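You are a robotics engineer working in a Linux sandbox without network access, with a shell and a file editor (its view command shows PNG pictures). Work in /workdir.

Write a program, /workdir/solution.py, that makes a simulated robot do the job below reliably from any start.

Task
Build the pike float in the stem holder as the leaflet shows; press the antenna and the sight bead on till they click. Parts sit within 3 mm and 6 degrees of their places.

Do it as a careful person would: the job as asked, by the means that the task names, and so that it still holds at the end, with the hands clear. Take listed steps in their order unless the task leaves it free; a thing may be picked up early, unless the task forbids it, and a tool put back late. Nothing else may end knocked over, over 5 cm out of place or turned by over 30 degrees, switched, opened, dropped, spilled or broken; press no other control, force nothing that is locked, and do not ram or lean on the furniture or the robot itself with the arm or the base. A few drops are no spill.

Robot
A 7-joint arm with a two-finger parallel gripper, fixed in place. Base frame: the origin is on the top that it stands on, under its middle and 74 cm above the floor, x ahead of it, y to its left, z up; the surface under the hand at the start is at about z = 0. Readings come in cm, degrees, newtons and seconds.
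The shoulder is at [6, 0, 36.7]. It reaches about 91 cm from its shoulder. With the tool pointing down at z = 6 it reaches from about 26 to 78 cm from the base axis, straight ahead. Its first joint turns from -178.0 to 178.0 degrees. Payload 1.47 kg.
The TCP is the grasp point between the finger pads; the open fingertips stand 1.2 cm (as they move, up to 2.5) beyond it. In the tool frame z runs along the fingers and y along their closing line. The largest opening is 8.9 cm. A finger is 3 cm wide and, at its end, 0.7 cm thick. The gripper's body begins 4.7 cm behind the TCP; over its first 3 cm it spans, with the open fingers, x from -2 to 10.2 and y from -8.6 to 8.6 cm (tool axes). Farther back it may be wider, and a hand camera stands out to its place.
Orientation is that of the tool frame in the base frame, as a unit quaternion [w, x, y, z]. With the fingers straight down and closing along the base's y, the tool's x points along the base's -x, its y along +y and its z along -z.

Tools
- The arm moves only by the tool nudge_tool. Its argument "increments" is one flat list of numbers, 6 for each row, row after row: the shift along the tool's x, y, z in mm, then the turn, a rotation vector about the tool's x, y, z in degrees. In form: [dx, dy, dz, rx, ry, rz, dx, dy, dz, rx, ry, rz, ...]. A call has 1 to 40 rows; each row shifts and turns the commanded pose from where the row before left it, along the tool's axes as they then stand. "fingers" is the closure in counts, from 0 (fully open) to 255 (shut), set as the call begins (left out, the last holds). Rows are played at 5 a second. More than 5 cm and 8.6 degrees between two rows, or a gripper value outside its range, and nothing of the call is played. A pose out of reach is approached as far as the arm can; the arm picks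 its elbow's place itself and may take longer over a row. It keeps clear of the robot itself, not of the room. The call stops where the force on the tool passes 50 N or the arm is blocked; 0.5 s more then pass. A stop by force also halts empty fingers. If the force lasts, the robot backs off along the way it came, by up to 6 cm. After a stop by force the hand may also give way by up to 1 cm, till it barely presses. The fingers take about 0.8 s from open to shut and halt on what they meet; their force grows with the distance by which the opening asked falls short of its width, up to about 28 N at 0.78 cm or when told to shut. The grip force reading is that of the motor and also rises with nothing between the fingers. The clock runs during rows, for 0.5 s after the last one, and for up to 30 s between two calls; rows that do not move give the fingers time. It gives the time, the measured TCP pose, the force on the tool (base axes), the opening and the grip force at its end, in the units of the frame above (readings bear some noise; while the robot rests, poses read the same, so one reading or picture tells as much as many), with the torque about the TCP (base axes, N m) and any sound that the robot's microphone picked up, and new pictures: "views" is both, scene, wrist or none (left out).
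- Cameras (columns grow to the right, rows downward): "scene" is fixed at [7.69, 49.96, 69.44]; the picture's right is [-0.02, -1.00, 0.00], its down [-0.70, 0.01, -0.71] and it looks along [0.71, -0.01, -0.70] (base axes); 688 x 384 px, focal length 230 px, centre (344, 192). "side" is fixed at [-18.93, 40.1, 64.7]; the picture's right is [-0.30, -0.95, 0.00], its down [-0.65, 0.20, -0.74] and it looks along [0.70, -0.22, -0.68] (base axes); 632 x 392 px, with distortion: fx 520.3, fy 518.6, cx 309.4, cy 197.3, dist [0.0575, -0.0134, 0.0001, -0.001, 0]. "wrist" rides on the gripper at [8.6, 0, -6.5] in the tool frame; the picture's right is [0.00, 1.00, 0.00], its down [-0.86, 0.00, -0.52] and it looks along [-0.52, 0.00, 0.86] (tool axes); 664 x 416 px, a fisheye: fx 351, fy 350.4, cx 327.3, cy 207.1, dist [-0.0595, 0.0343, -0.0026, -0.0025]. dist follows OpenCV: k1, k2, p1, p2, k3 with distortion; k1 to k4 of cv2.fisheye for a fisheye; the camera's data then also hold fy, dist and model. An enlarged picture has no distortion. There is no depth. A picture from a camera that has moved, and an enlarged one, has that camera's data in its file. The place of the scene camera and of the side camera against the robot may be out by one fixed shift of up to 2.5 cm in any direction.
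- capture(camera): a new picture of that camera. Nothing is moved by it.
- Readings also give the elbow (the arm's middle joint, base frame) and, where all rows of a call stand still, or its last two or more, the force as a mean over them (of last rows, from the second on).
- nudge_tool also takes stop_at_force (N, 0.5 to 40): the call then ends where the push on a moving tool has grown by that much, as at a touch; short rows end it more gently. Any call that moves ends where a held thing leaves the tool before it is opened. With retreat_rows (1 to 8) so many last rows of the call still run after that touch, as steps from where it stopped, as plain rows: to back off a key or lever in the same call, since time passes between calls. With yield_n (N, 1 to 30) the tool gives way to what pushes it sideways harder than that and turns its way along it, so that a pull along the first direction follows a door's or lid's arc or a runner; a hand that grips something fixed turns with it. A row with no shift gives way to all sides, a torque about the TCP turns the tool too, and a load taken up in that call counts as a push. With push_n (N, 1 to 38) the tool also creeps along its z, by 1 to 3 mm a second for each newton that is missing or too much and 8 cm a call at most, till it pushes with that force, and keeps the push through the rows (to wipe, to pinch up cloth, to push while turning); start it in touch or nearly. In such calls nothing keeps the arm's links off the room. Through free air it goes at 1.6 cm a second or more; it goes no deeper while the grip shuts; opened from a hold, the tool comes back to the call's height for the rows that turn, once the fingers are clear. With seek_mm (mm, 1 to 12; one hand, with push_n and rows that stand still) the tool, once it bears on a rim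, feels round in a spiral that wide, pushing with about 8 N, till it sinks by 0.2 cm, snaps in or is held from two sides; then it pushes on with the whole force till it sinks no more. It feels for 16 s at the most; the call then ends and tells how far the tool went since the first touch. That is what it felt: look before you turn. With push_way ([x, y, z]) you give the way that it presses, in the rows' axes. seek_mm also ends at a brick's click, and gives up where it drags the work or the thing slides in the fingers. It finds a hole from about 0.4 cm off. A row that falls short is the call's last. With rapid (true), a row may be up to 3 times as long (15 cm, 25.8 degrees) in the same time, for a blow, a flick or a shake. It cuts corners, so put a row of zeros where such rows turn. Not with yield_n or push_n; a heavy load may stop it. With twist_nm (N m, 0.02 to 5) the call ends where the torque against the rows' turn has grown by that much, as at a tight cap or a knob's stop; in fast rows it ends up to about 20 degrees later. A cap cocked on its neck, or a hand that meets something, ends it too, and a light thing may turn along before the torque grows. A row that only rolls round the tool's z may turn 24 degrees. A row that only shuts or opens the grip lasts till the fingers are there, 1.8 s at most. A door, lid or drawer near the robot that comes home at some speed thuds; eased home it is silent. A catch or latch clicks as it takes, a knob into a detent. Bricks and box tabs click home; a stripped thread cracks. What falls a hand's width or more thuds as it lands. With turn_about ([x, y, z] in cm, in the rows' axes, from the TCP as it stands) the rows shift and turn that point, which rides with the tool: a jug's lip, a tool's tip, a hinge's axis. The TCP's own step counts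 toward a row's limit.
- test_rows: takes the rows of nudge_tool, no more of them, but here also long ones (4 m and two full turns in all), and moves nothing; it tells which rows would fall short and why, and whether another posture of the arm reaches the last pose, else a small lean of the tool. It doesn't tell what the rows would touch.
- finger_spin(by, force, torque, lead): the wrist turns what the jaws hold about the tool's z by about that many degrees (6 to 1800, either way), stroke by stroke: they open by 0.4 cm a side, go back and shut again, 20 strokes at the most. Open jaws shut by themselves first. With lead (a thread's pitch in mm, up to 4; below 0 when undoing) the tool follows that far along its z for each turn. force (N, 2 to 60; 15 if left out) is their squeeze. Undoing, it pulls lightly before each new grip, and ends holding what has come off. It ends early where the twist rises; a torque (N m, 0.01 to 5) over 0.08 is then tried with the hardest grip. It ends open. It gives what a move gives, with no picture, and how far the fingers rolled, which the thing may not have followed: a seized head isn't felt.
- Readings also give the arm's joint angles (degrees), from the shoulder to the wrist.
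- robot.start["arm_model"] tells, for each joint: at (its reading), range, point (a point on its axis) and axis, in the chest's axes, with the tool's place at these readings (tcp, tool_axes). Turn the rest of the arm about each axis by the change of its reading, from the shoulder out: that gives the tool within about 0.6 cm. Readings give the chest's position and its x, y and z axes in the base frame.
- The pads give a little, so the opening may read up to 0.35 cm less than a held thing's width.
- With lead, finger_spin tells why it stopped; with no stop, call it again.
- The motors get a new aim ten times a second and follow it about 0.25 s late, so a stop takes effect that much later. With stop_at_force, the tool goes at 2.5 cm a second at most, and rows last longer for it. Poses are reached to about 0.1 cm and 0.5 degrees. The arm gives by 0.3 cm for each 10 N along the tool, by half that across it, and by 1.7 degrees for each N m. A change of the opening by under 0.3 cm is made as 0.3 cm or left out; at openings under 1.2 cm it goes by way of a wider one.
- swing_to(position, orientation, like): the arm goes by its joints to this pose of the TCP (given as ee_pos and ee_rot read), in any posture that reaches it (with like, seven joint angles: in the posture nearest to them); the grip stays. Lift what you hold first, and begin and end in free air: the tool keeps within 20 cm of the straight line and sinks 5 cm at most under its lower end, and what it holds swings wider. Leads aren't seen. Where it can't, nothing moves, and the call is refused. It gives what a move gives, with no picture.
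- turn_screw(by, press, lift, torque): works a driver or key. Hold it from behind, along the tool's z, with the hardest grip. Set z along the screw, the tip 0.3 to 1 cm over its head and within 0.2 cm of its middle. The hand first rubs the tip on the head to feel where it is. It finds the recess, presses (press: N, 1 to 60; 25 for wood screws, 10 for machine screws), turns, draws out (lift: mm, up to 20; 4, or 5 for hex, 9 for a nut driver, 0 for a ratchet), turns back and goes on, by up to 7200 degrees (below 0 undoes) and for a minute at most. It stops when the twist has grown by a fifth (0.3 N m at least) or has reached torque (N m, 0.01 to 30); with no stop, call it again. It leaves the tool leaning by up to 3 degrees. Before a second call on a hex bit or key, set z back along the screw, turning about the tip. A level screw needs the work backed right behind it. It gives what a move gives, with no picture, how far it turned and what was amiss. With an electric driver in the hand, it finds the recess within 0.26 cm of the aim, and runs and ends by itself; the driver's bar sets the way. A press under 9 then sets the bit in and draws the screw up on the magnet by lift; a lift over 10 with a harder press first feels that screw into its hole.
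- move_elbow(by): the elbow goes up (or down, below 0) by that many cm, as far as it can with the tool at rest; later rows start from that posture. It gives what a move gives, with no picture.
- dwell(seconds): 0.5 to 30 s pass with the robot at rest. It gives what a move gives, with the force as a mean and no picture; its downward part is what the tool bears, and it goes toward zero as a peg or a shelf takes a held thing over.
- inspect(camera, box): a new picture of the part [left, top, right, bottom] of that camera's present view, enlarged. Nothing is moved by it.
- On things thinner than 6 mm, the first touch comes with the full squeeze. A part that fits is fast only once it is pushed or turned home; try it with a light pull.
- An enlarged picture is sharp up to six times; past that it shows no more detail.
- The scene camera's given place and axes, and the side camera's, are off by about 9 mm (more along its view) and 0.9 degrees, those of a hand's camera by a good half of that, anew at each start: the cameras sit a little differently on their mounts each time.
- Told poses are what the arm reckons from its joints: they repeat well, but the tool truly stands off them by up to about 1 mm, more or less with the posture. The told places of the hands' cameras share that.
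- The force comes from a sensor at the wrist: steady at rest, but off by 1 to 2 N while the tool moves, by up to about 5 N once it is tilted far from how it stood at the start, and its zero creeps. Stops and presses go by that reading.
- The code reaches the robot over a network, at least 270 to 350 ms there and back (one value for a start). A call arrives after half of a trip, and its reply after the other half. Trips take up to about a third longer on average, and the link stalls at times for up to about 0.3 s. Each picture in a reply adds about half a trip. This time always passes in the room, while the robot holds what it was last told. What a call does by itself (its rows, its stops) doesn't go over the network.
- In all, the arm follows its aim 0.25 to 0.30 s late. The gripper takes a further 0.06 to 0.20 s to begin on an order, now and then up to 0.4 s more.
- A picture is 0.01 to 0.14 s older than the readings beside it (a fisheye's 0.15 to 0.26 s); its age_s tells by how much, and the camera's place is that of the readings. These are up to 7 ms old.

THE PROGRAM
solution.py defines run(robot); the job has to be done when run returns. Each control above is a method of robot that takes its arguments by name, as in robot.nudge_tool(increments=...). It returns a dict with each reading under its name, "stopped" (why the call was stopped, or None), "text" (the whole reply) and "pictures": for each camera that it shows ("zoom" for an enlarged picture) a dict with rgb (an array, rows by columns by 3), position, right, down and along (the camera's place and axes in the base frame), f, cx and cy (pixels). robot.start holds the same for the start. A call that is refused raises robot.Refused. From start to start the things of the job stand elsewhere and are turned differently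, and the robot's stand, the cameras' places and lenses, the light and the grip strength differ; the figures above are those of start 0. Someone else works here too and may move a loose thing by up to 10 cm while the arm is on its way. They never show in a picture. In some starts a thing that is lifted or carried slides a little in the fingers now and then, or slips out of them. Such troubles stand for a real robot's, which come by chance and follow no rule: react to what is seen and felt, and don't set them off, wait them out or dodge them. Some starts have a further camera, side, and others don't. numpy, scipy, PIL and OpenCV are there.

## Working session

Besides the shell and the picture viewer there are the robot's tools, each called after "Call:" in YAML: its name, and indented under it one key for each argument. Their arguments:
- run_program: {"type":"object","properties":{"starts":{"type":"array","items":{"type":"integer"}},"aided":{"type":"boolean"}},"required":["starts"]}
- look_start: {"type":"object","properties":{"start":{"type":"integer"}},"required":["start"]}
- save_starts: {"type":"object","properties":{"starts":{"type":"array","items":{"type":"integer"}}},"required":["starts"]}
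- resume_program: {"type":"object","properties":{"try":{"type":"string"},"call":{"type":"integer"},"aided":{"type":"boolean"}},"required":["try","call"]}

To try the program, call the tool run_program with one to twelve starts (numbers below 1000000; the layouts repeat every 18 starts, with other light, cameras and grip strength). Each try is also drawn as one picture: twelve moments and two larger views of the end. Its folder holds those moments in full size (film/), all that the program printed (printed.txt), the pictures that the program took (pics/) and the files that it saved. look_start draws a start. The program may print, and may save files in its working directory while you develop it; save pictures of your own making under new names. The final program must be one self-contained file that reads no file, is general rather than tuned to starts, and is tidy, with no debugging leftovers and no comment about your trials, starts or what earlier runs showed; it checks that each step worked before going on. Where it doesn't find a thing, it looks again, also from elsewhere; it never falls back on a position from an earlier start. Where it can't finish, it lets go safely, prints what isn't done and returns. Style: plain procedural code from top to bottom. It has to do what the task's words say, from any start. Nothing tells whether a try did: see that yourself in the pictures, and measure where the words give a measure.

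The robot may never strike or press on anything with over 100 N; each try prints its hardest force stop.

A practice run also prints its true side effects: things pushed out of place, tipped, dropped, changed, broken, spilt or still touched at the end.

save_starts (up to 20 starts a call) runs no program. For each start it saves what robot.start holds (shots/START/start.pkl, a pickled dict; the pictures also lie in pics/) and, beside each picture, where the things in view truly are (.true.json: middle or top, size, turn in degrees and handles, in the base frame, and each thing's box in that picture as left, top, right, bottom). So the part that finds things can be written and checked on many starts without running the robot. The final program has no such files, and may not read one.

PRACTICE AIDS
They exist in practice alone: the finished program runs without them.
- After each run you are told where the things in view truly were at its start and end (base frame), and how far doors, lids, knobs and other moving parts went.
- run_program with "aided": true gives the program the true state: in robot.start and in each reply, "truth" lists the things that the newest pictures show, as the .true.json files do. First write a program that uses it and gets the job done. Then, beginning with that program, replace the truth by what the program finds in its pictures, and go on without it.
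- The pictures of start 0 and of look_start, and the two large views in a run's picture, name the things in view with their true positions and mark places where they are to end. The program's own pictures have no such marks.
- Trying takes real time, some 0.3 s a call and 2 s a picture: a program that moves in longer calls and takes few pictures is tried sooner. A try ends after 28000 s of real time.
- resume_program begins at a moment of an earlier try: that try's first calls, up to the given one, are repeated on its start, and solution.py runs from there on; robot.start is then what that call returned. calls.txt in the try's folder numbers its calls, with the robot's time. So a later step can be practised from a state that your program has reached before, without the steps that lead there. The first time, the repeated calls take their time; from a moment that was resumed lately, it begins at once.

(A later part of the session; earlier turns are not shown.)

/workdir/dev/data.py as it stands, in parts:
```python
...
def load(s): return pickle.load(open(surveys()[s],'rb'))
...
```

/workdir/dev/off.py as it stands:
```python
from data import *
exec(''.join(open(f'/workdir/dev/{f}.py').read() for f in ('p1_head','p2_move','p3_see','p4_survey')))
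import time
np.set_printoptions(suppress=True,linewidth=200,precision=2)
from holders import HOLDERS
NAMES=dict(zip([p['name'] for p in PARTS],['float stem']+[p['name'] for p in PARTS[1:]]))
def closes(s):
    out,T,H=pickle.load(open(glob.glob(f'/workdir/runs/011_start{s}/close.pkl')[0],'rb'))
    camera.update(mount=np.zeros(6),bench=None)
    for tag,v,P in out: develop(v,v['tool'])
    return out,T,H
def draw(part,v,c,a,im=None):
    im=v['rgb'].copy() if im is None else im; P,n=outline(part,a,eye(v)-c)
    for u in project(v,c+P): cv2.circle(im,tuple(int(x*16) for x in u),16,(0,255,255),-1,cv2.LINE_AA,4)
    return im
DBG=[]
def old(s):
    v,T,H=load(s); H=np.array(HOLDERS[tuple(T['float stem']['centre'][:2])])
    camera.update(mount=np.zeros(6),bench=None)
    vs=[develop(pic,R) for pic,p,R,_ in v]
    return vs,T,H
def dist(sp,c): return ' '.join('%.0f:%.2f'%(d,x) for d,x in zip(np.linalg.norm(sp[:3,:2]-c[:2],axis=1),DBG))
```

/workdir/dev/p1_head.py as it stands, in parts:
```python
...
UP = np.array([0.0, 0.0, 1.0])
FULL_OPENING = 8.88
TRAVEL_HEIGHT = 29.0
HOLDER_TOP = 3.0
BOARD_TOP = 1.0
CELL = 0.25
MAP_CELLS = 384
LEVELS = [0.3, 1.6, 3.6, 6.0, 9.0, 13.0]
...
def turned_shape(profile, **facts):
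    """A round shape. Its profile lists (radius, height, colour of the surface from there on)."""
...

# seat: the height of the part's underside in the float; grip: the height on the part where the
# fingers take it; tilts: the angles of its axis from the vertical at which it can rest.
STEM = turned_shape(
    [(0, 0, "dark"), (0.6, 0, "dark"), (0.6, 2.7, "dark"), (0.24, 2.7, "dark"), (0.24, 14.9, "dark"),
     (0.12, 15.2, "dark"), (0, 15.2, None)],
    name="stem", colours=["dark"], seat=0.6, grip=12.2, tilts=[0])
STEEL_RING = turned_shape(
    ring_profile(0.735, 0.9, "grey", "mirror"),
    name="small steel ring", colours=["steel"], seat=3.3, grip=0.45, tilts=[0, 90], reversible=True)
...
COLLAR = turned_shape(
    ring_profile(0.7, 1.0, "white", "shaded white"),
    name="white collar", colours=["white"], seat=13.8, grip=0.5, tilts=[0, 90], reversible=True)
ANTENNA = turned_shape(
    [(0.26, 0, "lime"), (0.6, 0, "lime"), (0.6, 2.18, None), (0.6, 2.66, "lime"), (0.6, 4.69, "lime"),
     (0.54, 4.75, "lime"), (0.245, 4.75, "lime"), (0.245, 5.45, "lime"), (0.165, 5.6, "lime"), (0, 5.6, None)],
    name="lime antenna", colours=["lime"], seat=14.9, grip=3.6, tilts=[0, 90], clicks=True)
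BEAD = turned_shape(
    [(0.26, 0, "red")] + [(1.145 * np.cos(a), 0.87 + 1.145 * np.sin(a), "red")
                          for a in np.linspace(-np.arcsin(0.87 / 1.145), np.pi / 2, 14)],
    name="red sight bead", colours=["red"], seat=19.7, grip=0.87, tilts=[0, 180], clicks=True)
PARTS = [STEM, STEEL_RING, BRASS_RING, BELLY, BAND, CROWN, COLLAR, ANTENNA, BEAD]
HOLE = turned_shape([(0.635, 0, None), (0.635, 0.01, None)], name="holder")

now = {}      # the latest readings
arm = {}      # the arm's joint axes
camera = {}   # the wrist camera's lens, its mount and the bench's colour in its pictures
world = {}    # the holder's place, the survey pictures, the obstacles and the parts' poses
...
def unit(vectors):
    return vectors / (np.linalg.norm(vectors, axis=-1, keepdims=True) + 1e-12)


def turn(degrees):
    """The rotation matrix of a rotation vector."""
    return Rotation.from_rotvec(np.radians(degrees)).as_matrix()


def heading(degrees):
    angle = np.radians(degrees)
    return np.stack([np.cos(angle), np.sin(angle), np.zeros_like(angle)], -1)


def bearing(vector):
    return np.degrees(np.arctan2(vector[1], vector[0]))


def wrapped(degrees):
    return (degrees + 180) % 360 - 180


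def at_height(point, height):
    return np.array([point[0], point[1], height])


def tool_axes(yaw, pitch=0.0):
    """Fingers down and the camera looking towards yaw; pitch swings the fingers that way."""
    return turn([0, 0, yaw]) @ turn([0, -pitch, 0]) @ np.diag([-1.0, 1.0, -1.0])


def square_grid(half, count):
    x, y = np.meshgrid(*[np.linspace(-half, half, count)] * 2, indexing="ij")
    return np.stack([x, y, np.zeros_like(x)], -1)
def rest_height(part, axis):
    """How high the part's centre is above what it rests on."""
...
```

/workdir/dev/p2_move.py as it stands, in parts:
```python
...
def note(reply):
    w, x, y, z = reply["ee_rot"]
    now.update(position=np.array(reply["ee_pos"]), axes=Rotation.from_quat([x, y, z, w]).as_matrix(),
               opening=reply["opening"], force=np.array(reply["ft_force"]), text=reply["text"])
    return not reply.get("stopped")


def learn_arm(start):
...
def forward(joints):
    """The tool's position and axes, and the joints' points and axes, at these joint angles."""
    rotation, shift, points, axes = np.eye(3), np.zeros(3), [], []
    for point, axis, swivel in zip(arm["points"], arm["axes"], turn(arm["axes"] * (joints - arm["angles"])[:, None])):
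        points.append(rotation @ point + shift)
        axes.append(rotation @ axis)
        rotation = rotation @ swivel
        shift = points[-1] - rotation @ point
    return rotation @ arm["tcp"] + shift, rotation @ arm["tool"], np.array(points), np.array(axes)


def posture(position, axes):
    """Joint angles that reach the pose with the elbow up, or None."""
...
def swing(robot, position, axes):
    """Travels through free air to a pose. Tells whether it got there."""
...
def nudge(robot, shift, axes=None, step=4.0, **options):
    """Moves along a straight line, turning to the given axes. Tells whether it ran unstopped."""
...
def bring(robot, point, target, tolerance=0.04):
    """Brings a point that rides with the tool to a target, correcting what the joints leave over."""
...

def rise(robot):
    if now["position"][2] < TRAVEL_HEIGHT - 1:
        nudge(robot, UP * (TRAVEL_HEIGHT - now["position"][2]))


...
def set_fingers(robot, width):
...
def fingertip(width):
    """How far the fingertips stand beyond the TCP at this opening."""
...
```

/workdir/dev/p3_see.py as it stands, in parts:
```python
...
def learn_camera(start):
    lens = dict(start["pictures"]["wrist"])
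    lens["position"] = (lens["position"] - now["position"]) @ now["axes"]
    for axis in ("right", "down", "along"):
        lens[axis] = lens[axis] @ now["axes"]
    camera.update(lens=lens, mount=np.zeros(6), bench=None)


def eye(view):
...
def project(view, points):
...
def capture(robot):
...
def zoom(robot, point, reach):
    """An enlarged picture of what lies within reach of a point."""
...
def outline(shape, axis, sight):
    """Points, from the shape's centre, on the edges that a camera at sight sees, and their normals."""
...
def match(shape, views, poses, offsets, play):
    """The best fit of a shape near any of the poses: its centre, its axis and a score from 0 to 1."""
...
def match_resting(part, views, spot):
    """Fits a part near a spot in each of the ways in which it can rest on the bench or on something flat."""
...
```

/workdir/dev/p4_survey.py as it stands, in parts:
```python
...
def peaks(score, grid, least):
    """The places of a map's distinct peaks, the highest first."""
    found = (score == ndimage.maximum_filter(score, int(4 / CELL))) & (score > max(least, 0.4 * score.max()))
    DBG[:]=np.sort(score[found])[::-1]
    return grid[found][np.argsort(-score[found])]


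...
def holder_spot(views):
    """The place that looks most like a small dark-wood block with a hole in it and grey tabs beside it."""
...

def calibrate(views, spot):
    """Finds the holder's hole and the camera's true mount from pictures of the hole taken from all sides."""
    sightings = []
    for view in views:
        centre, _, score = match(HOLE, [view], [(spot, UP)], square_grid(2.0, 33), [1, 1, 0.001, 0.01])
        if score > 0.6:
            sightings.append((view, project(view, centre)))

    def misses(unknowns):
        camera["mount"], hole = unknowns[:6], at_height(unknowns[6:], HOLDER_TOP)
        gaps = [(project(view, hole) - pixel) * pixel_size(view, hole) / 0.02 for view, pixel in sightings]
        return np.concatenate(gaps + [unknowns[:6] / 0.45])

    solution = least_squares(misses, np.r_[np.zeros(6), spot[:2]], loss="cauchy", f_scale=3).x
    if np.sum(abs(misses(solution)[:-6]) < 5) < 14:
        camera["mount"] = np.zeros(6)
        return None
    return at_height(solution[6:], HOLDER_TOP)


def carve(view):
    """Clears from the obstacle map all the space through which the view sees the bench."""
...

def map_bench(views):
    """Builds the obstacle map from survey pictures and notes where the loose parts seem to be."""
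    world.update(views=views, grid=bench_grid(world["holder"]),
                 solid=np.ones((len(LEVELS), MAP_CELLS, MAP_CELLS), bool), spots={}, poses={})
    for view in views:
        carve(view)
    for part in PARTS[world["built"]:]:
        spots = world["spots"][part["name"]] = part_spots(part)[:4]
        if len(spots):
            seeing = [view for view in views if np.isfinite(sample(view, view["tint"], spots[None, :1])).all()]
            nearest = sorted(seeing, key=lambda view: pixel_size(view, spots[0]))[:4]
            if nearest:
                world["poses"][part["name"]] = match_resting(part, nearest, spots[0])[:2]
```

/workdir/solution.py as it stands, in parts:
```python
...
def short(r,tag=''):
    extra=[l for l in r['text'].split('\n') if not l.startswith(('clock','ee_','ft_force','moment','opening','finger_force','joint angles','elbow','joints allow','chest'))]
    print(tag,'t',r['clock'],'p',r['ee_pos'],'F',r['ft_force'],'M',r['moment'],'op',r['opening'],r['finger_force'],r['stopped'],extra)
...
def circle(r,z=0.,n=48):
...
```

View /workdir/dev/a.png

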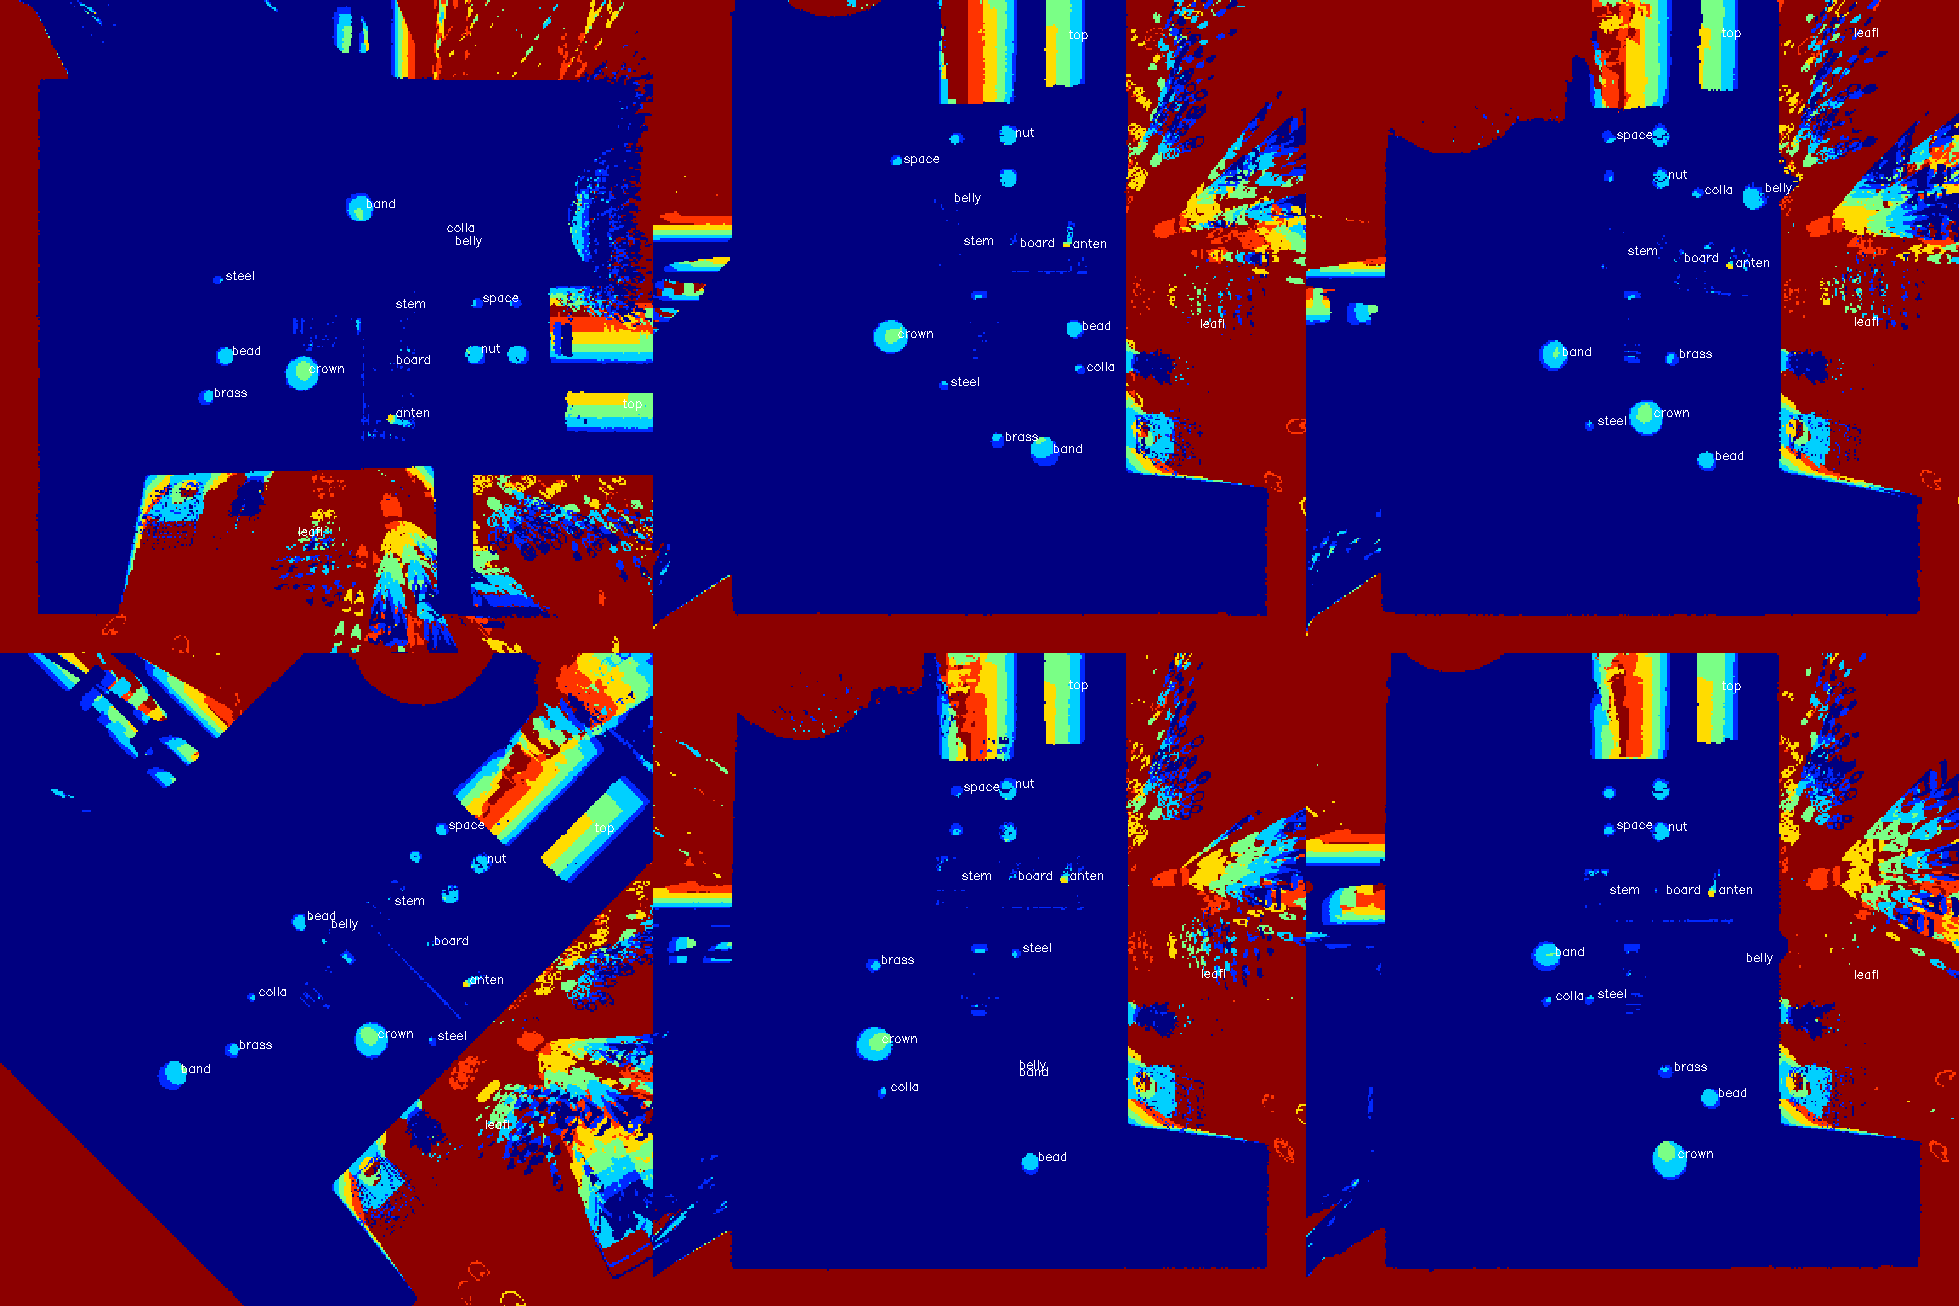

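```bash
cd /workdir/dev && python3 - <<'E'
import re
s=open('p1_head.py').read()
s=s.replace('''HOLE = turned_shape([(0.635, 0, None), (0.635, 0.01, None)], name="holder")
''','''SPACER = turned_shape([(0.4, 0, None), (1.0, 0, "dark"), (1.0, 1.0, "grey"), (0.4, 1.0, None)], tilts=[0])
LOOKALIKES = [STEEL_RING, COLLAR, SPACER]
HOLE = turned_shape([(0.635, 0, None), (0.635, 0.01, None)])
STEM_TIP = turned_shape([(0.24, 0, "dark"), (0.24, 0.6, "dark"), (0.12, 0.9, "dark"), (0, 0.9, None)])
STEM_TIP["creased"][0] = False
''')
s=s.replace('''# seat: the height of the part's underside in the float; grip: the height on the part where the
# fingers take it; tilts: the angles of its axis from the vertical at which it can rest.''','''# seat: the height of the part's underside in the float; grip: the height on the part where the
# fingers take it; tilts: the angles of its axis from the vertical at which it can rest.''')
s+='''def along(part, pose, height):
    """The point of a part's axis at this height above its underside."""
    return pose[0] + pose[1] * (height - part["height"] / 2)


def seated_pose(part):
    return at_height(world["holder"], part["seat"] + part["height"] / 2), UP


def grip_width(part):
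    return 2 * np.interp(part["grip"] - part["height"] / 2, *part["profile"][1:-1, ::-1].T)


def extent(part):
    return np.hypot(part["radius"], part["height"] / 2)


'''
open('p1_head.py','w').write(s)
s=open('p2_move.py').read()
s=s.replace('''               opening=reply["opening"], force=np.array(reply["ft_force"]), text=reply["text"])
''','''               opening=reply["opening"], force=np.array(reply["ft_force"]))
    if any(line.startswith("heard") and ("snap" in line or "click" in line) for line in reply["text"].split("\\n")):
        now["clicked"] = True
''')
s=s.replace('''def rise(robot):
''','''def feel(robot, shift, step=0.5):
    """Moves until the hand or its load touches something. Tells whether the way was free."""
    return nudge(robot, shift, step=step, stop_at_force=4)


def travel(robot, position, axes):
    """Goes up, across and carefully down to a pose."""
    rise(robot)
    above = at_height(position, max(position[2], TRAVEL_HEIGHT))
    return swing(robot, above, axes) and (above[2] - position[2] < 0.1 or feel(robot, position - now["position"]))


def rise(robot):
''')
open('p2_move.py','w').write(s)
s=open('p4_survey.py').read()
s=s.replace("    DBG[:]=np.sort(score[found])[::-1]\n","")
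s+='''    if "board" not in world and STEM["name"] in world["poses"] and ANTENNA["name"] in world["poses"]:
        world["board"] = [at_height(world["poses"][part["name"]][0], 0) for part in (STEM, ANTENNA)]


def tour(robot, middle, twist=0):
    """Takes the camera to places around a point, looking across it and outwards; yields at each."""
    rise(robot)
    for yaw, ahead, aside, pitch in [(45, -6, 9, 0), (135, -6, -9, 0), (225, -6, 9, 0), (315, -6, -9, 0),
                                     (315, 9, 0, -8), (225, 9, 0, -8), (135, 9, 0, -8), (45, 9, 0, -8)]:
        yaw += bearing(middle - arm["base"]) + twist
        position = at_height(middle + ahead * heading(yaw) + aside * heading(yaw + 90), TRAVEL_HEIGHT + 2)
        if swing(robot, position, tool_axes(yaw, pitch)):
            yield


def study_holder(robot, spot):
    """Surveys the bench from around the holder and calibrates the camera on it. Tells whether it is the holder."""
    for _ in range(2):
        views, closeups = [], []
        for _ in tour(robot, spot):
            views.append(capture(robot))
            closeups.append(zoom(robot, spot, 4.5))
        spots = holder_spot(views) if views else []
        if not len(spots):
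            return False
        spot, previous = spots[0], spot
        if np.linalg.norm(spot - previous) < 2.5:
            break
    for yaw in bearing(spot - arm["base"]) + np.array([45, 135, 225, 315]):
        if swing(robot, at_height(spot - 2 * heading(yaw), 21), tool_axes(yaw)):
            closeups.append(zoom(robot, spot, 4.5))
    world["holder"] = calibrate(closeups, spot)
    if world["holder"] is not None:
        map_bench(views)
    return world["holder"] is not None


def find_holder(robot):
    """Looks for the holder from high up, first ahead of the hand and then to either side."""
    azimuth = bearing(now["position"] - arm["base"])
    nudge(robot, at_height(arm["base"] + 32 * heading(azimuth), 40) - now["position"])
    for direction in azimuth + np.array([0, 35, -35, 70, -70]):
        position = at_height(arm["base"] + 32 * heading(direction), 40)
        views = [capture(robot) for yaw in (45, -45) if swing(robot, position, tool_axes(direction + yaw))]
        if views and any(study_holder(robot, spot) for spot in holder_spot(views)):
            return True
    return False


def survey_again(robot, part, attempt):
    """Maps the bench anew, each time from other places, leaning towards where the part was last seen."""
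    lean = world["poses"].get(part["name"], [world["holder"]])[0] - world["holder"]
    lean = unit(lean) * min(np.linalg.norm(lean), 8) if attempt % 2 == 0 else 6 * heading(130.0 * attempt)
    map_bench([capture(robot) for _ in tour(robot, world["holder"] + lean, 15 * (attempt % 3 - 1))])


'''
open('p4_survey.py','w').write(s)
E
cat > p5_room.py <<'E'
# ---------------------------------------------------------------- keeping clear of things

def height_map(leaving_out):
    """How high things stand on the bench, but for one part."""
    grid = world["grid"]

    def distance(point):
        return np.linalg.norm(grid - at_height(point, 0), axis=2)

    def add(footprint, top):
        heights[footprint] = np.maximum(heights[footprint], top)

    levels = np.cumprod(world["solid"], axis=0).sum(0)
    heights = np.array([0] + LEVELS[1:] + LEVELS[-1:])[levels]
    poses = [(part, world["poses"][part["name"]]) for part in PARTS[world["built"]:] if part["name"] in world["poses"]]
    for part, (centre, _) in poses:
        if part is leaving_out:
            heights[distance(centre) < min(extent(part), 3.3) + 0.9] = 0
    tall = cv2.morphologyEx((levels == len(LEVELS)).astype(np.uint8), cv2.MORPH_OPEN, np.ones((4, 4), np.uint8))
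    tall = cv2.morphologyEx(tall, cv2.MORPH_CLOSE, cv2.getStructuringElement(cv2.MORPH_ELLIPSE, (49, 49)))
    heights = np.maximum(heights, np.minimum(2.9 * CELL * cv2.distanceTransform(tall, cv2.DIST_L2, 5) + tall, 26.5))
    add(distance(world["holder"]) < 4.0, HOLDER_TOP)
    if "board" in world:
        block, peg = world["board"]
        length, width = np.moveaxis((grid - block) @ turn([0, 0, bearing(peg - block)]), 2, 0)[:2]
        add((abs(length - 8) < 11.4) & (abs(width) < 4.1), BOARD_TOP)
        add((abs(length) < 2.1) & (abs(width) < 2.1), 3.4)
        add((abs(abs(length - 12) - 4) < 0.4) & (abs(width) < 0.4), 4.0)
    for part, (centre, axis) in poses + [(part, seated_pose(part)) for part in PARTS[:world["built"]]]:
        for radius, height in part["profile"] if part is not leaving_out else []:
            point = centre + height * axis
            add(distance(point) < radius + 0.1, point[2] + radius * np.hypot(axis[0], axis[1]))
    return heights


def map_room(leaving_out=None, floor=0.0):
    """Notes, for each half cm of height, how far each place is from anything that reaches up there."""
    heights = height_map(leaving_out)
    layers = [(heights > max(level, floor + 0.3)).astype(np.uint8) for level in np.arange(-0.5, 28, 0.5)]
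    world["room"] = CELL * np.clip([cv2.distanceTransform(1 - layer, cv2.DIST_L2, 5)
                                    - cv2.distanceTransform(layer, cv2.DIST_L2, 5) for layer in layers], -99, 99)


def room(points):
    """The least distance of any of the points from an obstacle; below zero inside one."""
    cells = np.round((points - world["grid"][0, 0]) / [CELL, CELL, 0.5]).astype(int).reshape(-1, 3)
    x, y, z = np.clip(cells, 0, [MAP_CELLS - 1, MAP_CELLS - 1, len(world["room"]) - 1]).T
    return world["room"][z, x, y].min()


def box_points(x, y, z, spacing):
    sides = [np.linspace(low, high, int(abs(high - low) / spacing) + 2) for low, high in (x, y, z)]
    return np.stack(np.meshgrid(*sides), -1).reshape(-1, 3)


def hand_points(opening):
    """Points that fill the fingers, and points that fill the rest of the hand, in the tool's axes."""
    half, tip = opening / 2, fingertip(opening)
    finger = np.vstack([box_points((-1.5, 1.5), (half, half + 0.7), (tip, tip - 2.3), 0.8),
                        box_points((-1.5, 1.5), (half, half + 1.6), (tip - 2.3, -2), 1.2)])
    body = [box_points((-1.6, 1.6), (-half - 4.2, half + 4.2), (-2, -4.7), 1.8),
            box_points((-4, 4), (-6.5, 6.5), (-5.5, -11), 2.5),
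            box_points((2, 10.4), (-2, 2), (-4.7, -10), 2.5),
            box_points((-7.5, 5), (-5, 5), (-11, -28), 4)]
    return np.vstack([finger, finger * [1, -1, 1]]), np.vstack(body)


def crowding(hand, positions, axes):
    """A cost that grows as the hand, at any of the positions, comes near things or the bench."""
    fingers, body = (np.array(positions)[:, None] + points @ axes.T for points in hand)
    tightness = np.maximum([1.0 - room(fingers), 2.0 - room(body), 2.0 - body[..., 2].min()], 0)
    return np.sum(tightness ** 2 * [12, 3, 3])


def cheapest(options):
    """Of options (cost, position, axes, ...), the cheapest that the arm can reach and rise from, or None."""
    for option in sorted(options, key=lambda option: option[0]):
        _, position, axes = option[:3]
        if all(posture(point, axes) is not None for point in (position, at_height(position, TRAVEL_HEIGHT))):
            return option
    return None


E
cat > p6_job.py <<'E'
# ---------------------------------------------------------------- finding and taking a part

def look_at(robot, point, reach):
    """Enlarged pictures of a point from two sides that give a free sight of it."""
    options, views = [], []
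    for yaw in range(0, 360, 15):
        for short, pitch in [(10, 0), (17, 18), (25, 25)]:
            position, axes = at_height(point - short * heading(yaw), TRAVEL_HEIGHT), tool_axes(yaw, pitch)
            lens = position + axes @ camera["lens"]["position"]
            sight = room(np.linspace(point, lens, 40)[5:])
            cost = 0.1 * pitch - 3 * min(sight, 2.5) - 0.3 * min(room(at_height(lens, 22)), 12)
            options.append((cost + 0.03 * np.linalg.norm(lens - now["position"]), position, axes, yaw))
    rise(robot)
    while len(views) < 2 and (option := cheapest(options)):
        _, position, axes, yaw = option
        options = [other for other in options if abs(wrapped(other[3] - yaw)) > 50]
        if swing(robot, position, axes):
            carve(capture(robot))
            views.append(zoom(robot, point, reach))
    return views


def find(robot, part):
    """Looks closely at each place where the part seems to be. Returns its pose, or None."""
    map_room(part)
    for spot in world["spots"][part["name"]]:
        views = look_at(robot, at_height(spot, part["height"] / 2), extent(part) + 2)
        if len(views) == 2:
            centre, axis, score = match_resting(part, views, spot)
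            rivals = [shape for shape in LOOKALIKES if shape is not part] if part["radius"] < 1 and part.get("reversible") else []
            if score > 0.55 and all(match_resting(rival, views, centre)[2] < score for rival in rivals):
                world["poses"][part["name"]] = centre, axis
                return centre, axis
    return None


def upright_pitch(held_axis):
    """The tool's pitch at which a held part stands upright."""
    return bearing([-held_axis[2], -held_axis[0]])


def can_mount(held_axis):
    return -92 < upright_pitch(held_axis) < 30


def plan_grasp(part, centre, axis):
    """The best way to take a resting part: cost, position, axes, opening and the part's pose in the hand."""
    floor = centre[2] - rest_height(part, axis)
    floor = max(floor, 0) if floor > 0.5 else 0
    map_room(part, floor)
    width, point, options = grip_width(part), along(part, (centre, axis), part["grip"]), []
    yaws = range(0, 360, 10) if abs(axis[2]) > 0.97 else bearing(axis) + np.array([0, 180])
    for slack in (1.4, 0.7):
        hand = hand_points(width + slack)
        for yaw in yaws:
            for pitch in (0, 12, -12, 24, -24, -36, -48):
                axes = tool_axes(yaw, pitch)
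                corner = np.clip(pitch / 20, -1, 1) * (point[2] - floor < 1.6)
                depth = (point[2] - floor - 0.17 - abs(axes[2, 0]) * (1.5 - abs(corner))) / -axes[2, 2]
                position = point - axes @ [corner, 0, fingertip(width) - min(depth, 1.2)]
                held_axis = axis @ axes
                if part.get("reversible") and not can_mount(held_axis):
                    held_axis = -held_axis
                cost = crowding(hand, position - np.outer([0, 3.5, 7], axes[:, 2]), axes) + (slack < 1)
                cost += 0.08 * abs(upright_pitch(held_axis)) if can_mount(held_axis) else 20 - 0.3 * pitch
                cost += 0.002 * abs(wrapped(yaw - bearing(point - arm["base"]) - 180))
                if depth > 0:
                    options.append((cost, position, axes, width + slack, ((centre - position) @ axes, held_axis)))
    return cheapest(options)


def holding(part):
    return abs(now["opening"] - grip_width(part) + 0.05) < 0.3


def let_go(robot):
    set_fingers(robot, now["opening"] + 1.2)
    feel(robot, -3 * now["axes"][:, 2])
    rise(robot)
    set_fingers(robot, FULL_OPENING)


def take(robot, part, centre, axis):
    """Picks the part up, after a last look from close by. Returns its pose in the hand, or None."""
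    plan = plan_grasp(part, centre, axis)
    if plan is None:
        return None
    _, position, axes, opening, held = plan
    set_fingers(robot, opening)
    if travel(robot, position - 7 * axes[:, 2], axes):
        view = zoom(robot, centre, extent(part) + 1.2)
        seen, _, score = match(part, [view], [(centre, axis)], square_grid(0.6, 7), [1, 1, 0.01, 0.1])
        position = position + at_height(seen - centre, 0)
        if score > 0.45 and feel(robot, position - axes[:, 2] - now["position"]):
            bring(robot, np.zeros(3), position - axes[:, 2])
            if feel(robot, position - now["position"], 0.15) or np.linalg.norm(position - now["position"]) < 0.25:
                held = held[0] + (position - now["position"]) @ axes * [1, 0, 1], held[1]
                set_fingers(robot, 0)
                if holding(part) and feel(robot, 4 * UP) and holding(part):
                    return held
    let_go(robot)
    return None


def lay_down(robot, part, held):
    """Lays the held part on a free patch of the bench, as near to upright as the hand can turn it."""
    pitch = upright_pitch(held[1])
    pitch = np.clip(pitch - 360 * (pitch > 130), -60, 24)
    map_room(part)
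    hand, options = hand_points(now["opening"] + 1.2), []
    for spot in at_height(world["holder"], 0) + square_grid(28, 15).reshape(-1, 3):
        for yaw in range(0, 360, 30) if room(spot) > 4 else []:
            axes = tool_axes(yaw, pitch)
            position = spot + UP * rest_height(part, axes @ held[1]) - axes @ held[0]
            cost = crowding(hand, [position], axes) - min(room(spot), 10)
            options.append((cost + 0.2 * abs(np.linalg.norm(spot - arm["base"]) - 52), position, axes, spot))
    _, position, axes, spot = cheapest(options) or (0, now["position"], now["axes"], now["position"])
    if travel(robot, position + UP, axes):
        feel(robot, -1.5 * UP, 0.1)
    let_go(robot)
    world["spots"][part["name"]] = [spot]


# ---------------------------------------------------------------- putting a part on

def receiver(part):
    """The shape that the part goes onto or into, and the height of that shape's top."""
    if part is STEM:
        return HOLE, HOLDER_TOP
    if part is BEAD:
        return ANTENNA, ANTENNA["seat"] + ANTENNA["height"]
    return STEM_TIP, STEM["seat"] + STEM["height"]


def inspect_held(robot, part, held):
    """Measures where the part now sits between the fingers."""
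    centre, axis = now["position"] + now["axes"] @ held[0], now["axes"] @ held[1]
    views = [zoom(robot, centre, extent(part) + 1.2)]
    offsets = square_grid(0.9, 13) @ now["axes"].T[[0, 2, 1]]
    fits = [match(part, views, [(centre, axis)], offsets / 4, [0.1, 0.1, 0.03, 0.3]),
            match(part, views, [(centre, axis)], offsets, [1, 1, 1, 6])]
    centre, axis, _ = fits[1] if fits[1][2] > fits[0][2] + 0.08 else fits[0]
    return (centre - now["position"]) @ now["axes"], axis @ now["axes"]


def viewing_places(part, held, target, axes):
    """Two positions of the loaded hand from which the camera sees the target past the fingers."""
    ahead = held[0][2] + rest_height(part, -held[1]) + 4.5
    places = [target - axes @ [3, side, ahead] for side in (-4, 4)]
    lowest = HOLDER_TOP + 3.5 - (axes @ along(part, held, 0))[2]
    return [at_height(place, max(place[2], lowest)) for place in places]


def plan_mount(part, held, target):
    """The tool's axes that hold the part upright and keep the hand clearest at the holder, or None."""
    map_room(part)
    hand, options = hand_points(now["opening"] + 1.2), []
    for turned in range(30, 331, 15):
        axes = tool_axes(bearing(target - arm["base"]) + turned, upright_pitch(held[1]))
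        position, places = target - axes @ along(part, held, 0), viewing_places(part, held, target, axes)
        if all(posture(place, axes) is not None for place in places + [position - 4 * UP]):
            cost = crowding((hand[1], hand[1]), places + [position], axes)
            options.append((cost + 0.01 * abs(turned - 180), position, axes))
    option = cheapest(options)
    return option and option[2]


def thread(robot, part, held, target):
    """Sets the part's underside on the target, trying places around it until the part slides on."""
    mouth = along(part, held, 0)
    around_it = [0.18 * heading(angle) for angle in range(0, 360, 60)] + [0.36 * heading(angle) for angle in range(0, 360, 30)]
    for offset in [np.zeros(3)] + around_it:
        bring(robot, mouth, target + offset + 0.4 * UP)
        feel(robot, -1.1 * UP, 0.1)
        if not holding(part):
            return False
        depth = target[2] - (now["position"] + now["axes"] @ mouth)[2]
        if depth > 0.45:
            return True
        nudge(robot, UP * (depth + 0.5))
    return False


def press(robot):
    """Presses straight down, harder step by step, until there is a click; then takes the load off."""
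    start, rest, given = now["position"], now["force"][2], np.zeros(3)
    while not now["clicked"] and now["force"][2] - rest < 38 and given[2] > -2.4:
        shift = at_height(0.8 * (start - now["position"]), -0.15)
        given += shift
        if not nudge(robot, shift):
            return
    nudge(robot, start - now["position"] + UP * 0.0 if False else -given)


def mount(robot, part, held):
    """Puts the held part on the float and lets go. Tells whether it got that far."""
    shape, top = receiver(part)
    target = at_height(world["holder"], top)
    axes = plan_mount(part, held, target)
    if axes is None:
        return False
    first, second = viewing_places(part, held, target, axes)
    if not travel(robot, first, axes):
        return False
    views = [zoom(robot, target, shape["height"] + 2)]
    if not feel(robot, second - now["position"], 1.0):
        return False
    views.append(zoom(robot, target, shape["height"] + 2))
    pose = target - UP * shape["height"] / 2, UP
    *pose, score = match(shape, views, [pose], square_grid(1.2, 25), [1, 1, 0.05, 1])
    if score > 0.4:
        target = along(shape, pose, shape["height"])
    held = inspect_held(robot, part, held)
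    above = target - axes @ along(part, held, 0) + 1.5 * UP
    if above[2] > now["position"][2]:
        nudge(robot, at_height(now["position"], above[2]) - now["position"])
    feel(robot, at_height(above, now["position"][2]) - now["position"], 1.0)
    feel(robot, above - now["position"])
    now["clicked"] = False
    if not thread(robot, part, held, target):
        return False
    lowest = part["seat"] - 0.4 - (axes @ along(part, held, 0))[2]
    feel(robot, UP * (max(lowest, STEM["seat"] + STEM["height"] - 4.2) - now["position"][2]), 0.15)
    if part.get("clicks"):
        press(robot)
    let_go(robot)
    return True


def on_float(robot, part):
    """Looks for the part on the float. Returns its pose there, or None."""
    map_room(part)
    centre, axis = seated_pose(part)
    views = look_at(robot, centre, extent(part) + 2)
    centre, axis, score = match(part, views, [(centre, axis)], square_grid(0.8, 9), [1, 1, 1, 2])
    return (centre, axis) if score > 0.45 and abs(centre[2] - seated_pose(part)[0][2]) < 0.35 else None


def press_with_fingertips(robot, part, pose):
    """Presses on the part's top with the shut fingers."""
    axes = tool_axes(bearing(world["holder"] - arm["base"]) + 180)
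    set_fingers(robot, 0)
    if travel(robot, along(part, pose, part["height"]) + UP * (fingertip(0) + 1), axes) and not feel(robot, -1.6 * UP, 0.1):
        press(robot)
    let_go(robot)


def add_part(robot, part):
    """Finds, takes and mounts one part, starting over where a step fails. Tells whether it is on."""
    fresh = True
    for attempt in range(8):
        if not fresh:
            survey_again(robot, part, attempt)
        pose = find(robot, part)
        held = pose and take(robot, part, *pose)
        fresh = False
        if held and can_mount(held[1]) and mount(robot, part, held):
            pose = on_float(robot, part)
            if pose and part.get("clicks") and not now["clicked"]:
                press_with_fingertips(robot, part, pose)
                return now["clicked"]
            if pose:
                return True
        elif held and holding(part):
            lay_down(robot, part, held)
            fresh = True
        elif held:
            let_go(robot)
    return False


def run(robot):
    note(robot.start)
    learn_arm(robot.start)
    learn_camera(robot.start)
    world.clear()
    world["built"] = 0
    if find_holder(robot):
        while world["built"] < len(PARTS) and add_part(robot, PARTS[world["built"]]):
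            world["built"] += 1
    rise(robot)
    if world["built"] < len(PARTS):
        print("Not put on:", ", ".join(part["name"] for part in PARTS[world["built"]:]))
E
cat > hook.py <<'E'


# ================================================================ DEV HOOK
import pickle as _pk, time as _tm, traceback as _tb
_LOG = open("log.txt", "w"); _DEPTH = [0]; _TRUTH = {}; _CALL = [0]; _CLOCK = [0.0]; _REC = []
np.set_printoptions(suppress=True, precision=2, linewidth=200)
def _log(*a):
    _LOG.write("%4d %6.1f " % (_CALL[0], _CLOCK[0]) + "  " * _DEPTH[0] + " ".join(str(x) for x in a) + "\n"); _LOG.flush()
def _fmt(x):
    if isinstance(x, dict): return x.get("name", "view" if "rgb" in x else "shape")
    if isinstance(x, np.ndarray):
        if x.shape == (3, 3):
            return "R(yaw %.0f pitch %.1f)" % (bearing(x[:, 1]) - 90, bearing([-x[2, 2], -x[2, 0]]))
        return str(x) if x.size <= 12 else "arr%s" % (x.shape,)
    if isinstance(x, (list, tuple)): return "(" + ", ".join(_fmt(y) for y in x[:6]) + ")"
    if isinstance(x, (float, np.floating)): return "%.2f" % x
    if isinstance(x, _Proxy): return ""
    return str(x)
def _true(part):
    t = _TRUTH.get("float stem" if part is STEM else part.get("name"))
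    return "" if t is None else "TRUE %s tilt %s" % (t["centre"], t.get("tilt"))
class _Proxy:
    def __init__(s, r): s._r = r; s.start = r.start; s.Refused = r.Refused
    def __getattr__(s, name):
        f = getattr(s._r, name)
        def g(**k):
            _CALL[0] += 1
            try: r = f(**k)
            except s._r.Refused as e:
                _log("REFUSED", name, e); raise
            _CLOCK[0] = r.get("clock", _CLOCK[0])
            for t in r.get("truth", []) or []: _TRUTH[t["name"]] = t
            if "ee_pos" in r:
                heard = [l for l in r["text"].split("\n") if not l.startswith(("clock", "ee_", "ft_force", "moment", "opening", "finger_force", "joint angles", "elbow", "joints allow", "chest", "mean force", "stopped"))]
                _log("-", name[:5], r["ee_pos"], "F", r["ft_force"], "op", r["opening"], ("STOP " + r["stopped"][:90]) if r["stopped"] else "", [h[:90] for h in heard] or "")
            return r
        return g
def _wrap(name, show=True):
    f = globals()[name]
    def g(*a, **k):
        t = _tm.process_time()
        if show: _log(">", name, *[_fmt(x) for x in a])
        _DEPTH[0] += 1
        try: r = f(*a, **k)
        finally: _DEPTH[0] -= 1
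        part = next((x for x in a if isinstance(x, dict) and "name" in x), None)
        _log("<", name, "" if show else _fmt(a[0]) if a else "", _fmt(r), _true(part) if part else "", "cpu %.1f" % (_tm.process_time() - t))
        if name == "match" and "model" not in a[1][0] or name == "match" and a[1][0].get("model") != "fisheye":
            if a[0] is not HOLE or len(a[1]) > 1:
                ims = []
                for v in a[1]:
                    im = v["rgb"].copy(); P, _ = outline(a[0], r[1], eye(v) - r[0])
                    for u in np.clip(project(v, r[0] + P), -999, 9999): cv2.circle(im, tuple(int(x * 16) for x in u), 20, (0, 255, 255), -1, cv2.LINE_AA, 4)
                    ims.append(cv2.resize(im, (400, 400), interpolation=cv2.INTER_AREA))
                im = np.hstack(ims); cv2.putText(im, "%d %s %.2f" % (_CALL[0], _fmt(a[0]), r[2]), (4, 18), 0, 0.6, (255, 255, 255), 2)
                _REC.append(0); cv2.imwrite("m_%04d_%03d.jpg" % (_CALL[0], len(_REC)), im[..., ::-1])
        if name == "map_bench":
            for p in PARTS[world["built"]:]: _log("  spots", p["name"], _fmt([s[:2] for s in world["spots"][p["name"]]]), _fmt(world["poses"].get(p["name"])), _true(p))
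        if name == "calibrate": _log("  mount", camera["mount"])
        if name in ("find", "take", "mount", "on_float") and not r: print(_CALL[0], name, "failed", part["name"])
        return r
    globals()[name] = g
for _n in "find_holder study_holder survey_again find take lay_down mount thread press on_float press_with_fingertips add_part inspect_held".split(): _wrap(_n)
for _n in "match calibrate holder_spot map_bench plan_grasp plan_mount".split(): _wrap(_n, False)
_develop = develop
_VIEWS = []
def develop(view, tool):
    _VIEWS.append((_CALL[0], {k: v for k, v in view.items() if k != "rgb"}, cv2.imencode(".png", view["rgb"])[1], tool, now["position"], dict(_TRUTH)))
    return _develop(view, tool)
_run = run
def run(robot):
    for t in robot.start.get("truth", []) or []: _TRUTH[t["name"]] = t
    try: _run(_Proxy(robot))
    except Exception:
        _log(_tb.format_exc()); print(_tb.format_exc()[-1200:])
    finally:
        _pk.dump((_VIEWS, {k: camera.get(k) for k in ("mount", "bench")}, world.get("holder")), open("views.pkl", "wb"))
        print("built", world.get("built"), "calls", _CALL[0], "clock", _CLOCK[0], "cpu %.0f" % _tm.process_time())
E
cat > mk.sh <<'E'
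#!/bin/bash
cd /workdir/dev
cat p1_head.py p2_move.py p3_see.py p4_survey.py p5_room.py p6_job.py > ../solution.py
if [ "$1" != final ]; then cat hook.py >> ../solution.py; fi
python3 -c "import ast;ast.parse(open('/workdir/solution.py').read())" && wc -l ../solution.py
E
chmod +x mk.sh; cp ../solution.py collect_full.py; ./mk.sh
sed -i "s/('p1_head','p2_move','p3_see','p4_survey')/('p1_head','p2_move','p3_see','p4_survey','p5_room','p6_job')/" off.py
cat > t14.py <<'E'
from off import *
import sys
st=pickle.load(open('/workdir/shots/18/start.pkl','rb'))
note(st); learn_arm(st); learn_camera(st)
print([ (p['name'],round(grip_width(p),2)) for p in PARTS])
ims=[]
for s in map(int,sys.argv[1:]):
    out,T,H=closes(s)
    sv=[v for t,v,P in out if t=='survey']; hv=[v for t,v,P in out if t=='hole']
    world.clear()
    world['holder']=np.array([*H,3.]); world['built']=0
    map_bench(sv)
    for t,v,P in out:
        if t.startswith('near'): carve(v)
    h=height_map(None)
    im=cv2.applyColorMap((np.sqrt(h/27)*255).astype(np.uint8),cv2.COLORMAP_JET)[...,::-1].copy()
    im=cv2.resize(im,None,fx=2.5,fy=2.5,interpolation=cv2.INTER_NEAREST)
    for i,p in enumerate(PARTS):
        world['built']=i
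        vs=[v for t,v,P in out if t==NAMES[p['name']]]
        c,a,sc=match_resting(p,vs,np.array(T[NAMES[p['name']]]['centre']))
        world['poses'][p['name']]=c,a
        t0=time.time(); pl=plan_grasp(p,c,a)
        if pl is None: print(s,p['name'],'NO PLAN'); continue
        cost,pos,R,op,held=pl
        riv=[round(match_resting(r,vs,c)[2],2) for r in LOOKALIKES] if i in(1,6) else ''
        print(s,p['name'],c,a,'sc %.2f'%sc,riv,'cost %.1f'%cost,pos,'yaw %.0f pitch %.0f'%(bearing(R[:,1])-90,bearing([-R[2,2],-R[2,0]])),'op %.1f'%op,'up %.0f'%upright_pitch(held[1]),'%.1fs'%(time.time()-t0))
        for q in pos+hand_points(op)[0]@R.T:
            u=(q-world['grid'][0,0])/CELL*2.5; im[int(u[0]),int(u[1])]=255
    ims.append(im)
cv2.imwrite('a%s.png'%sys.argv[1],np.hstack(ims)[...,::-1])
E
export OMP_NUM_THREADS=1 OPENBLAS_NUM_THREADS=1; (python3 t14.py 22 30 > o0.txt 2>&1 & python3 t14.py 21 27 > o1.txt 2>&1; wait); cat o0.txt o1.txt
```

```text
1077 ../solution.py
[('stem', np.float64(0.48)), ('small steel ring', np.float64(1.47)), ('large brass ring', np.float64(2.1)), ('balsa belly', np.float64(4.6)), ('black band', np.float64(4.6)), ('orange crown', np.float64(4.59)), ('white collar', np.float64(1.4)), ('lime antenna', np.float64(1.2)), ('red sight bead', np.float64(2.28))]
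22 stem [26.13 24.28  8.85] [-0.  0.  1.] sc 0.55  cost 0.0 [26.12 24.3  14.74] yaw -130 pitch -0 op 1.9 up -0 0.6s
22 small steel ring [51.16 20.89  0.68] [-0. -0.  1.] sc 0.49 [np.float64(0.48), np.float64(0.28), np.float64(0.11)] cost 0.1 [51.16 20.89  2.72] yaw -110 pitch -0 op 2.9 up 0 2.6s
22 large brass ring [40.63 32.74  0.7 ] [ 0. -0.  1.] sc 0.57  cost 1.2 [40.55 32.64  2.97] yaw -130 pitch 12 op 3.5 up 12 0.6s
22 balsa belly [16.37 44.75  3.35] [-0. -0. -1.] sc 0.38  cost 13.1 [16.37 44.8   3.9 ] yaw 90 pitch 24 op 6.0 up -156 0.5s
22 black band [41.04 15.48  1.24] [ 0. -0.  1.] sc 0.58  cost 0.0 [41.04 15.48  3.34] yaw -160 pitch -0 op 6.0 up -0 0.7s
22 orange crown [49.63 29.23  1.9 ] [ 0. -0.  1.] sc 0.54  cost 0.0 [49.63 29.23  2.56] yaw -150 pitch -0 op 6.0 up -0 0.5s
22 white collar [16.61 35.74  1.72] [-0.  0.  1.] sc 0.53 [np.float64(0.43), np.float64(0.54), np.float64(0.17)] cost 0.0 [16.61 35.74  3.94] yaw -110 pitch -0 op 2.8 up -0 2.2s
22 lime antenna [27.31 40.42  4.12] [-0.  0.  1.] sc 0.71  cost 0.1 [27.31 40.42  6.26] yaw -180 pitch -0 op 2.6 up 0 0.5s
22 red sight bead [56.56 38.    1.19] [-0. -0.  1.] sc 0.49  cost 0.0 [56.56 38.    2.71] yaw -140 pitch -0 op 3.7 up 0 0.5s
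30 stem [40.66 -5.27  7.63] [-0.  0.  1.] sc 0.62  cost 0.0 [40.66 -5.27 13.52] yaw -190 pitch -0 op 1.9 up 0 0.5s
30 small steel ring NO PLAN
30 large brass ring [ 61.85 -27.33   0.56] [ 0. -0.  1.] sc 0.42  cost 0.0 [ 61.85 -27.33   2.72] yaw -210 pitch -0 op 3.5 up -0 0.5s
30 balsa belly [ 44.38 -14.8    1.14] [-0.96  0.04  0.26] sc 0.45  cost 50.5 [ 42.64 -14.73   2.8 ] yaw -2 pitch -0 op 6.0 up -75 0.4s
30 black band NO PLAN
30 orange crown [60.26 -7.05  1.16] [ 0. -0.  1.] sc 0.57  cost 0.0 [60.26 -7.05  2.56] yaw -180 pitch -0 op 6.0 up -0 0.6s
30 white collar NO PLAN
30 lime antenna [52.08  6.16  2.62] [-0. -0.  1.] sc 0.75  cost 0.4 [52.08  6.16  4.76] yaw 60 pitch -0 op 2.6 up -0 0.4s
30 red sight bead [ 43.78 -18.3    1.  ] [-0.  0.  1.] sc 0.39  cost 2.1 [ 43.87 -18.34   3.1 ] yaw -200 pitch -24 op 3.7 up -24 0.4s
[('stem', np.float64(0.48)), ('small steel ring', np.float64(1.47)), ('large brass ring', np.float64(2.1)), ('balsa belly', np.float64(4.6)), ('black band', np.float64(4.6)), ('orange crown', np.float64(4.59)), ('white collar', np.float64(1.4)), ('lime antenna', np.float64(1.2)), ('red sight bead', np.float64(2.28))]
21 stem [44.05 18.92  8.88] [ 0.   -0.01  1.  ] sc 0.62  cost 0.0 [44.06 18.88 14.77] yaw -160 pitch -0 op 1.9 up 0 0.6s
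21 small steel ring [64.17 16.32  1.51] [ 0. -0.  1.] sc 0.48 [np.float64(0.48), np.float64(0.26), np.float64(0.1)] cost 0.0 [64.17 16.32  3.78] yaw -140 pitch -0 op 2.9 up -0 2.9s
21 large brass ring [72.93 23.56  0.58] [0. 0. 1.] sc 0.53  cost 1.0 [73.03 23.59  2.97] yaw -160 pitch -12 op 3.5 up -12 0.9s
21 balsa belly [36.99 16.91  2.51] [-0.  0. -1.] sc 0.25  cost 12.8 [36.91 16.89  2.96] yaw -160 pitch 24 op 6.0 up -156 0.5s
21 black band [75.16 30.9   1.26] [0. 0. 1.] sc 0.61  cost 1.9 [75.14 30.89  3.78] yaw -160 pitch -24 op 6.0 up -24 1.4s
21 orange crown [56.99  8.6   1.77] [ 0. -0.  1.] sc 0.49  cost 0.0 [56.99  8.6   2.56] yaw -170 pitch -0 op 6.0 up -0 0.5s
21 white collar [63.05 36.16  1.82] [0.88 0.47 0.07] sc 0.44 [np.float64(0.46), np.float64(0.42), np.float64(0.09)] cost 11.2 [63.05 36.16  3.81] yaw -152 pitch -0 op 2.8 up -86 2.3s
21 lime antenna [45.12 34.69  3.9 ] [-0. -0.  1.] sc 0.68  cost 0.5 [45.11 34.69  6.04] yaw 60 pitch -0 op 2.6 up -0 1.1s
21 red sight bead [57.32 35.46  1.1 ] [-0.  0.  1.] sc 0.47  cost 0.0 [57.32 35.46  2.71] yaw -170 pitch -0 op 3.7 up 0 0.5s
27 stem [44.14 21.93  8.76] [ 0. -0.  1.] sc 0.73  cost 0.0 [44.14 21.91 14.65] yaw -150 pitch -0 op 1.9 up 0 0.5s
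27 small steel ring [59.5  20.36  0.62] [ 0. -0.  1.] sc 0.97 [np.float64(0.96), np.float64(0.45), np.float64(0.15)] cost 0.7 [59.5  20.36  2.72] yaw 90 pitch -0 op 2.9 up -0 2.2s
27 large brass ring [70.02 31.46  0.67] [-0. -0.  1.] sc 0.85  cost 1.0 [70.12 31.52  2.97] yaw -150 pitch -12 op 3.5 up -12 0.9s
27 balsa belly [53.93 42.11  2.64] [-0. -0.  1.] sc 0.79  cost 0.3 [53.93 42.11  5.63] yaw 90 pitch -0 op 6.0 up -0 0.6s
27 black band [53.18 13.93  0.65] [ 0. -0.  1.] sc 0.90  cost 0.0 [53.18 13.93  2.56] yaw -160 pitch -0 op 6.0 up -0 0.5s
27 orange crown [82.96 32.11  1.58] [-0.  0.  1.] sc 0.97  cost 3.9 [82.33 31.57  2.88] yaw -140 pitch -48 op 6.0 up -48 3.7s
27 white collar [59.73 14.11  0.72] [-0. -0.  1.] sc 0.97 [np.float64(0.61), np.float64(0.97), np.float64(0.15)] cost 0.0 [59.73 14.11  2.72] yaw -170 pitch -0 op 2.8 up 0 2.1s
27 lime antenna [43.98 37.97  4.03] [-0. -0.  1.] sc 0.91  cost 0.1 [43.97 37.97  6.17] yaw -180 pitch -0 op 2.6 up 0 0.6s
27 red sight bead [73.86 38.08  1.14] [0. 0. 1.] sc 0.93  cost 1.9 [74.   38.16  3.1 ] yaw -150 pitch -24 op 3.7 up -24 1.3s
```

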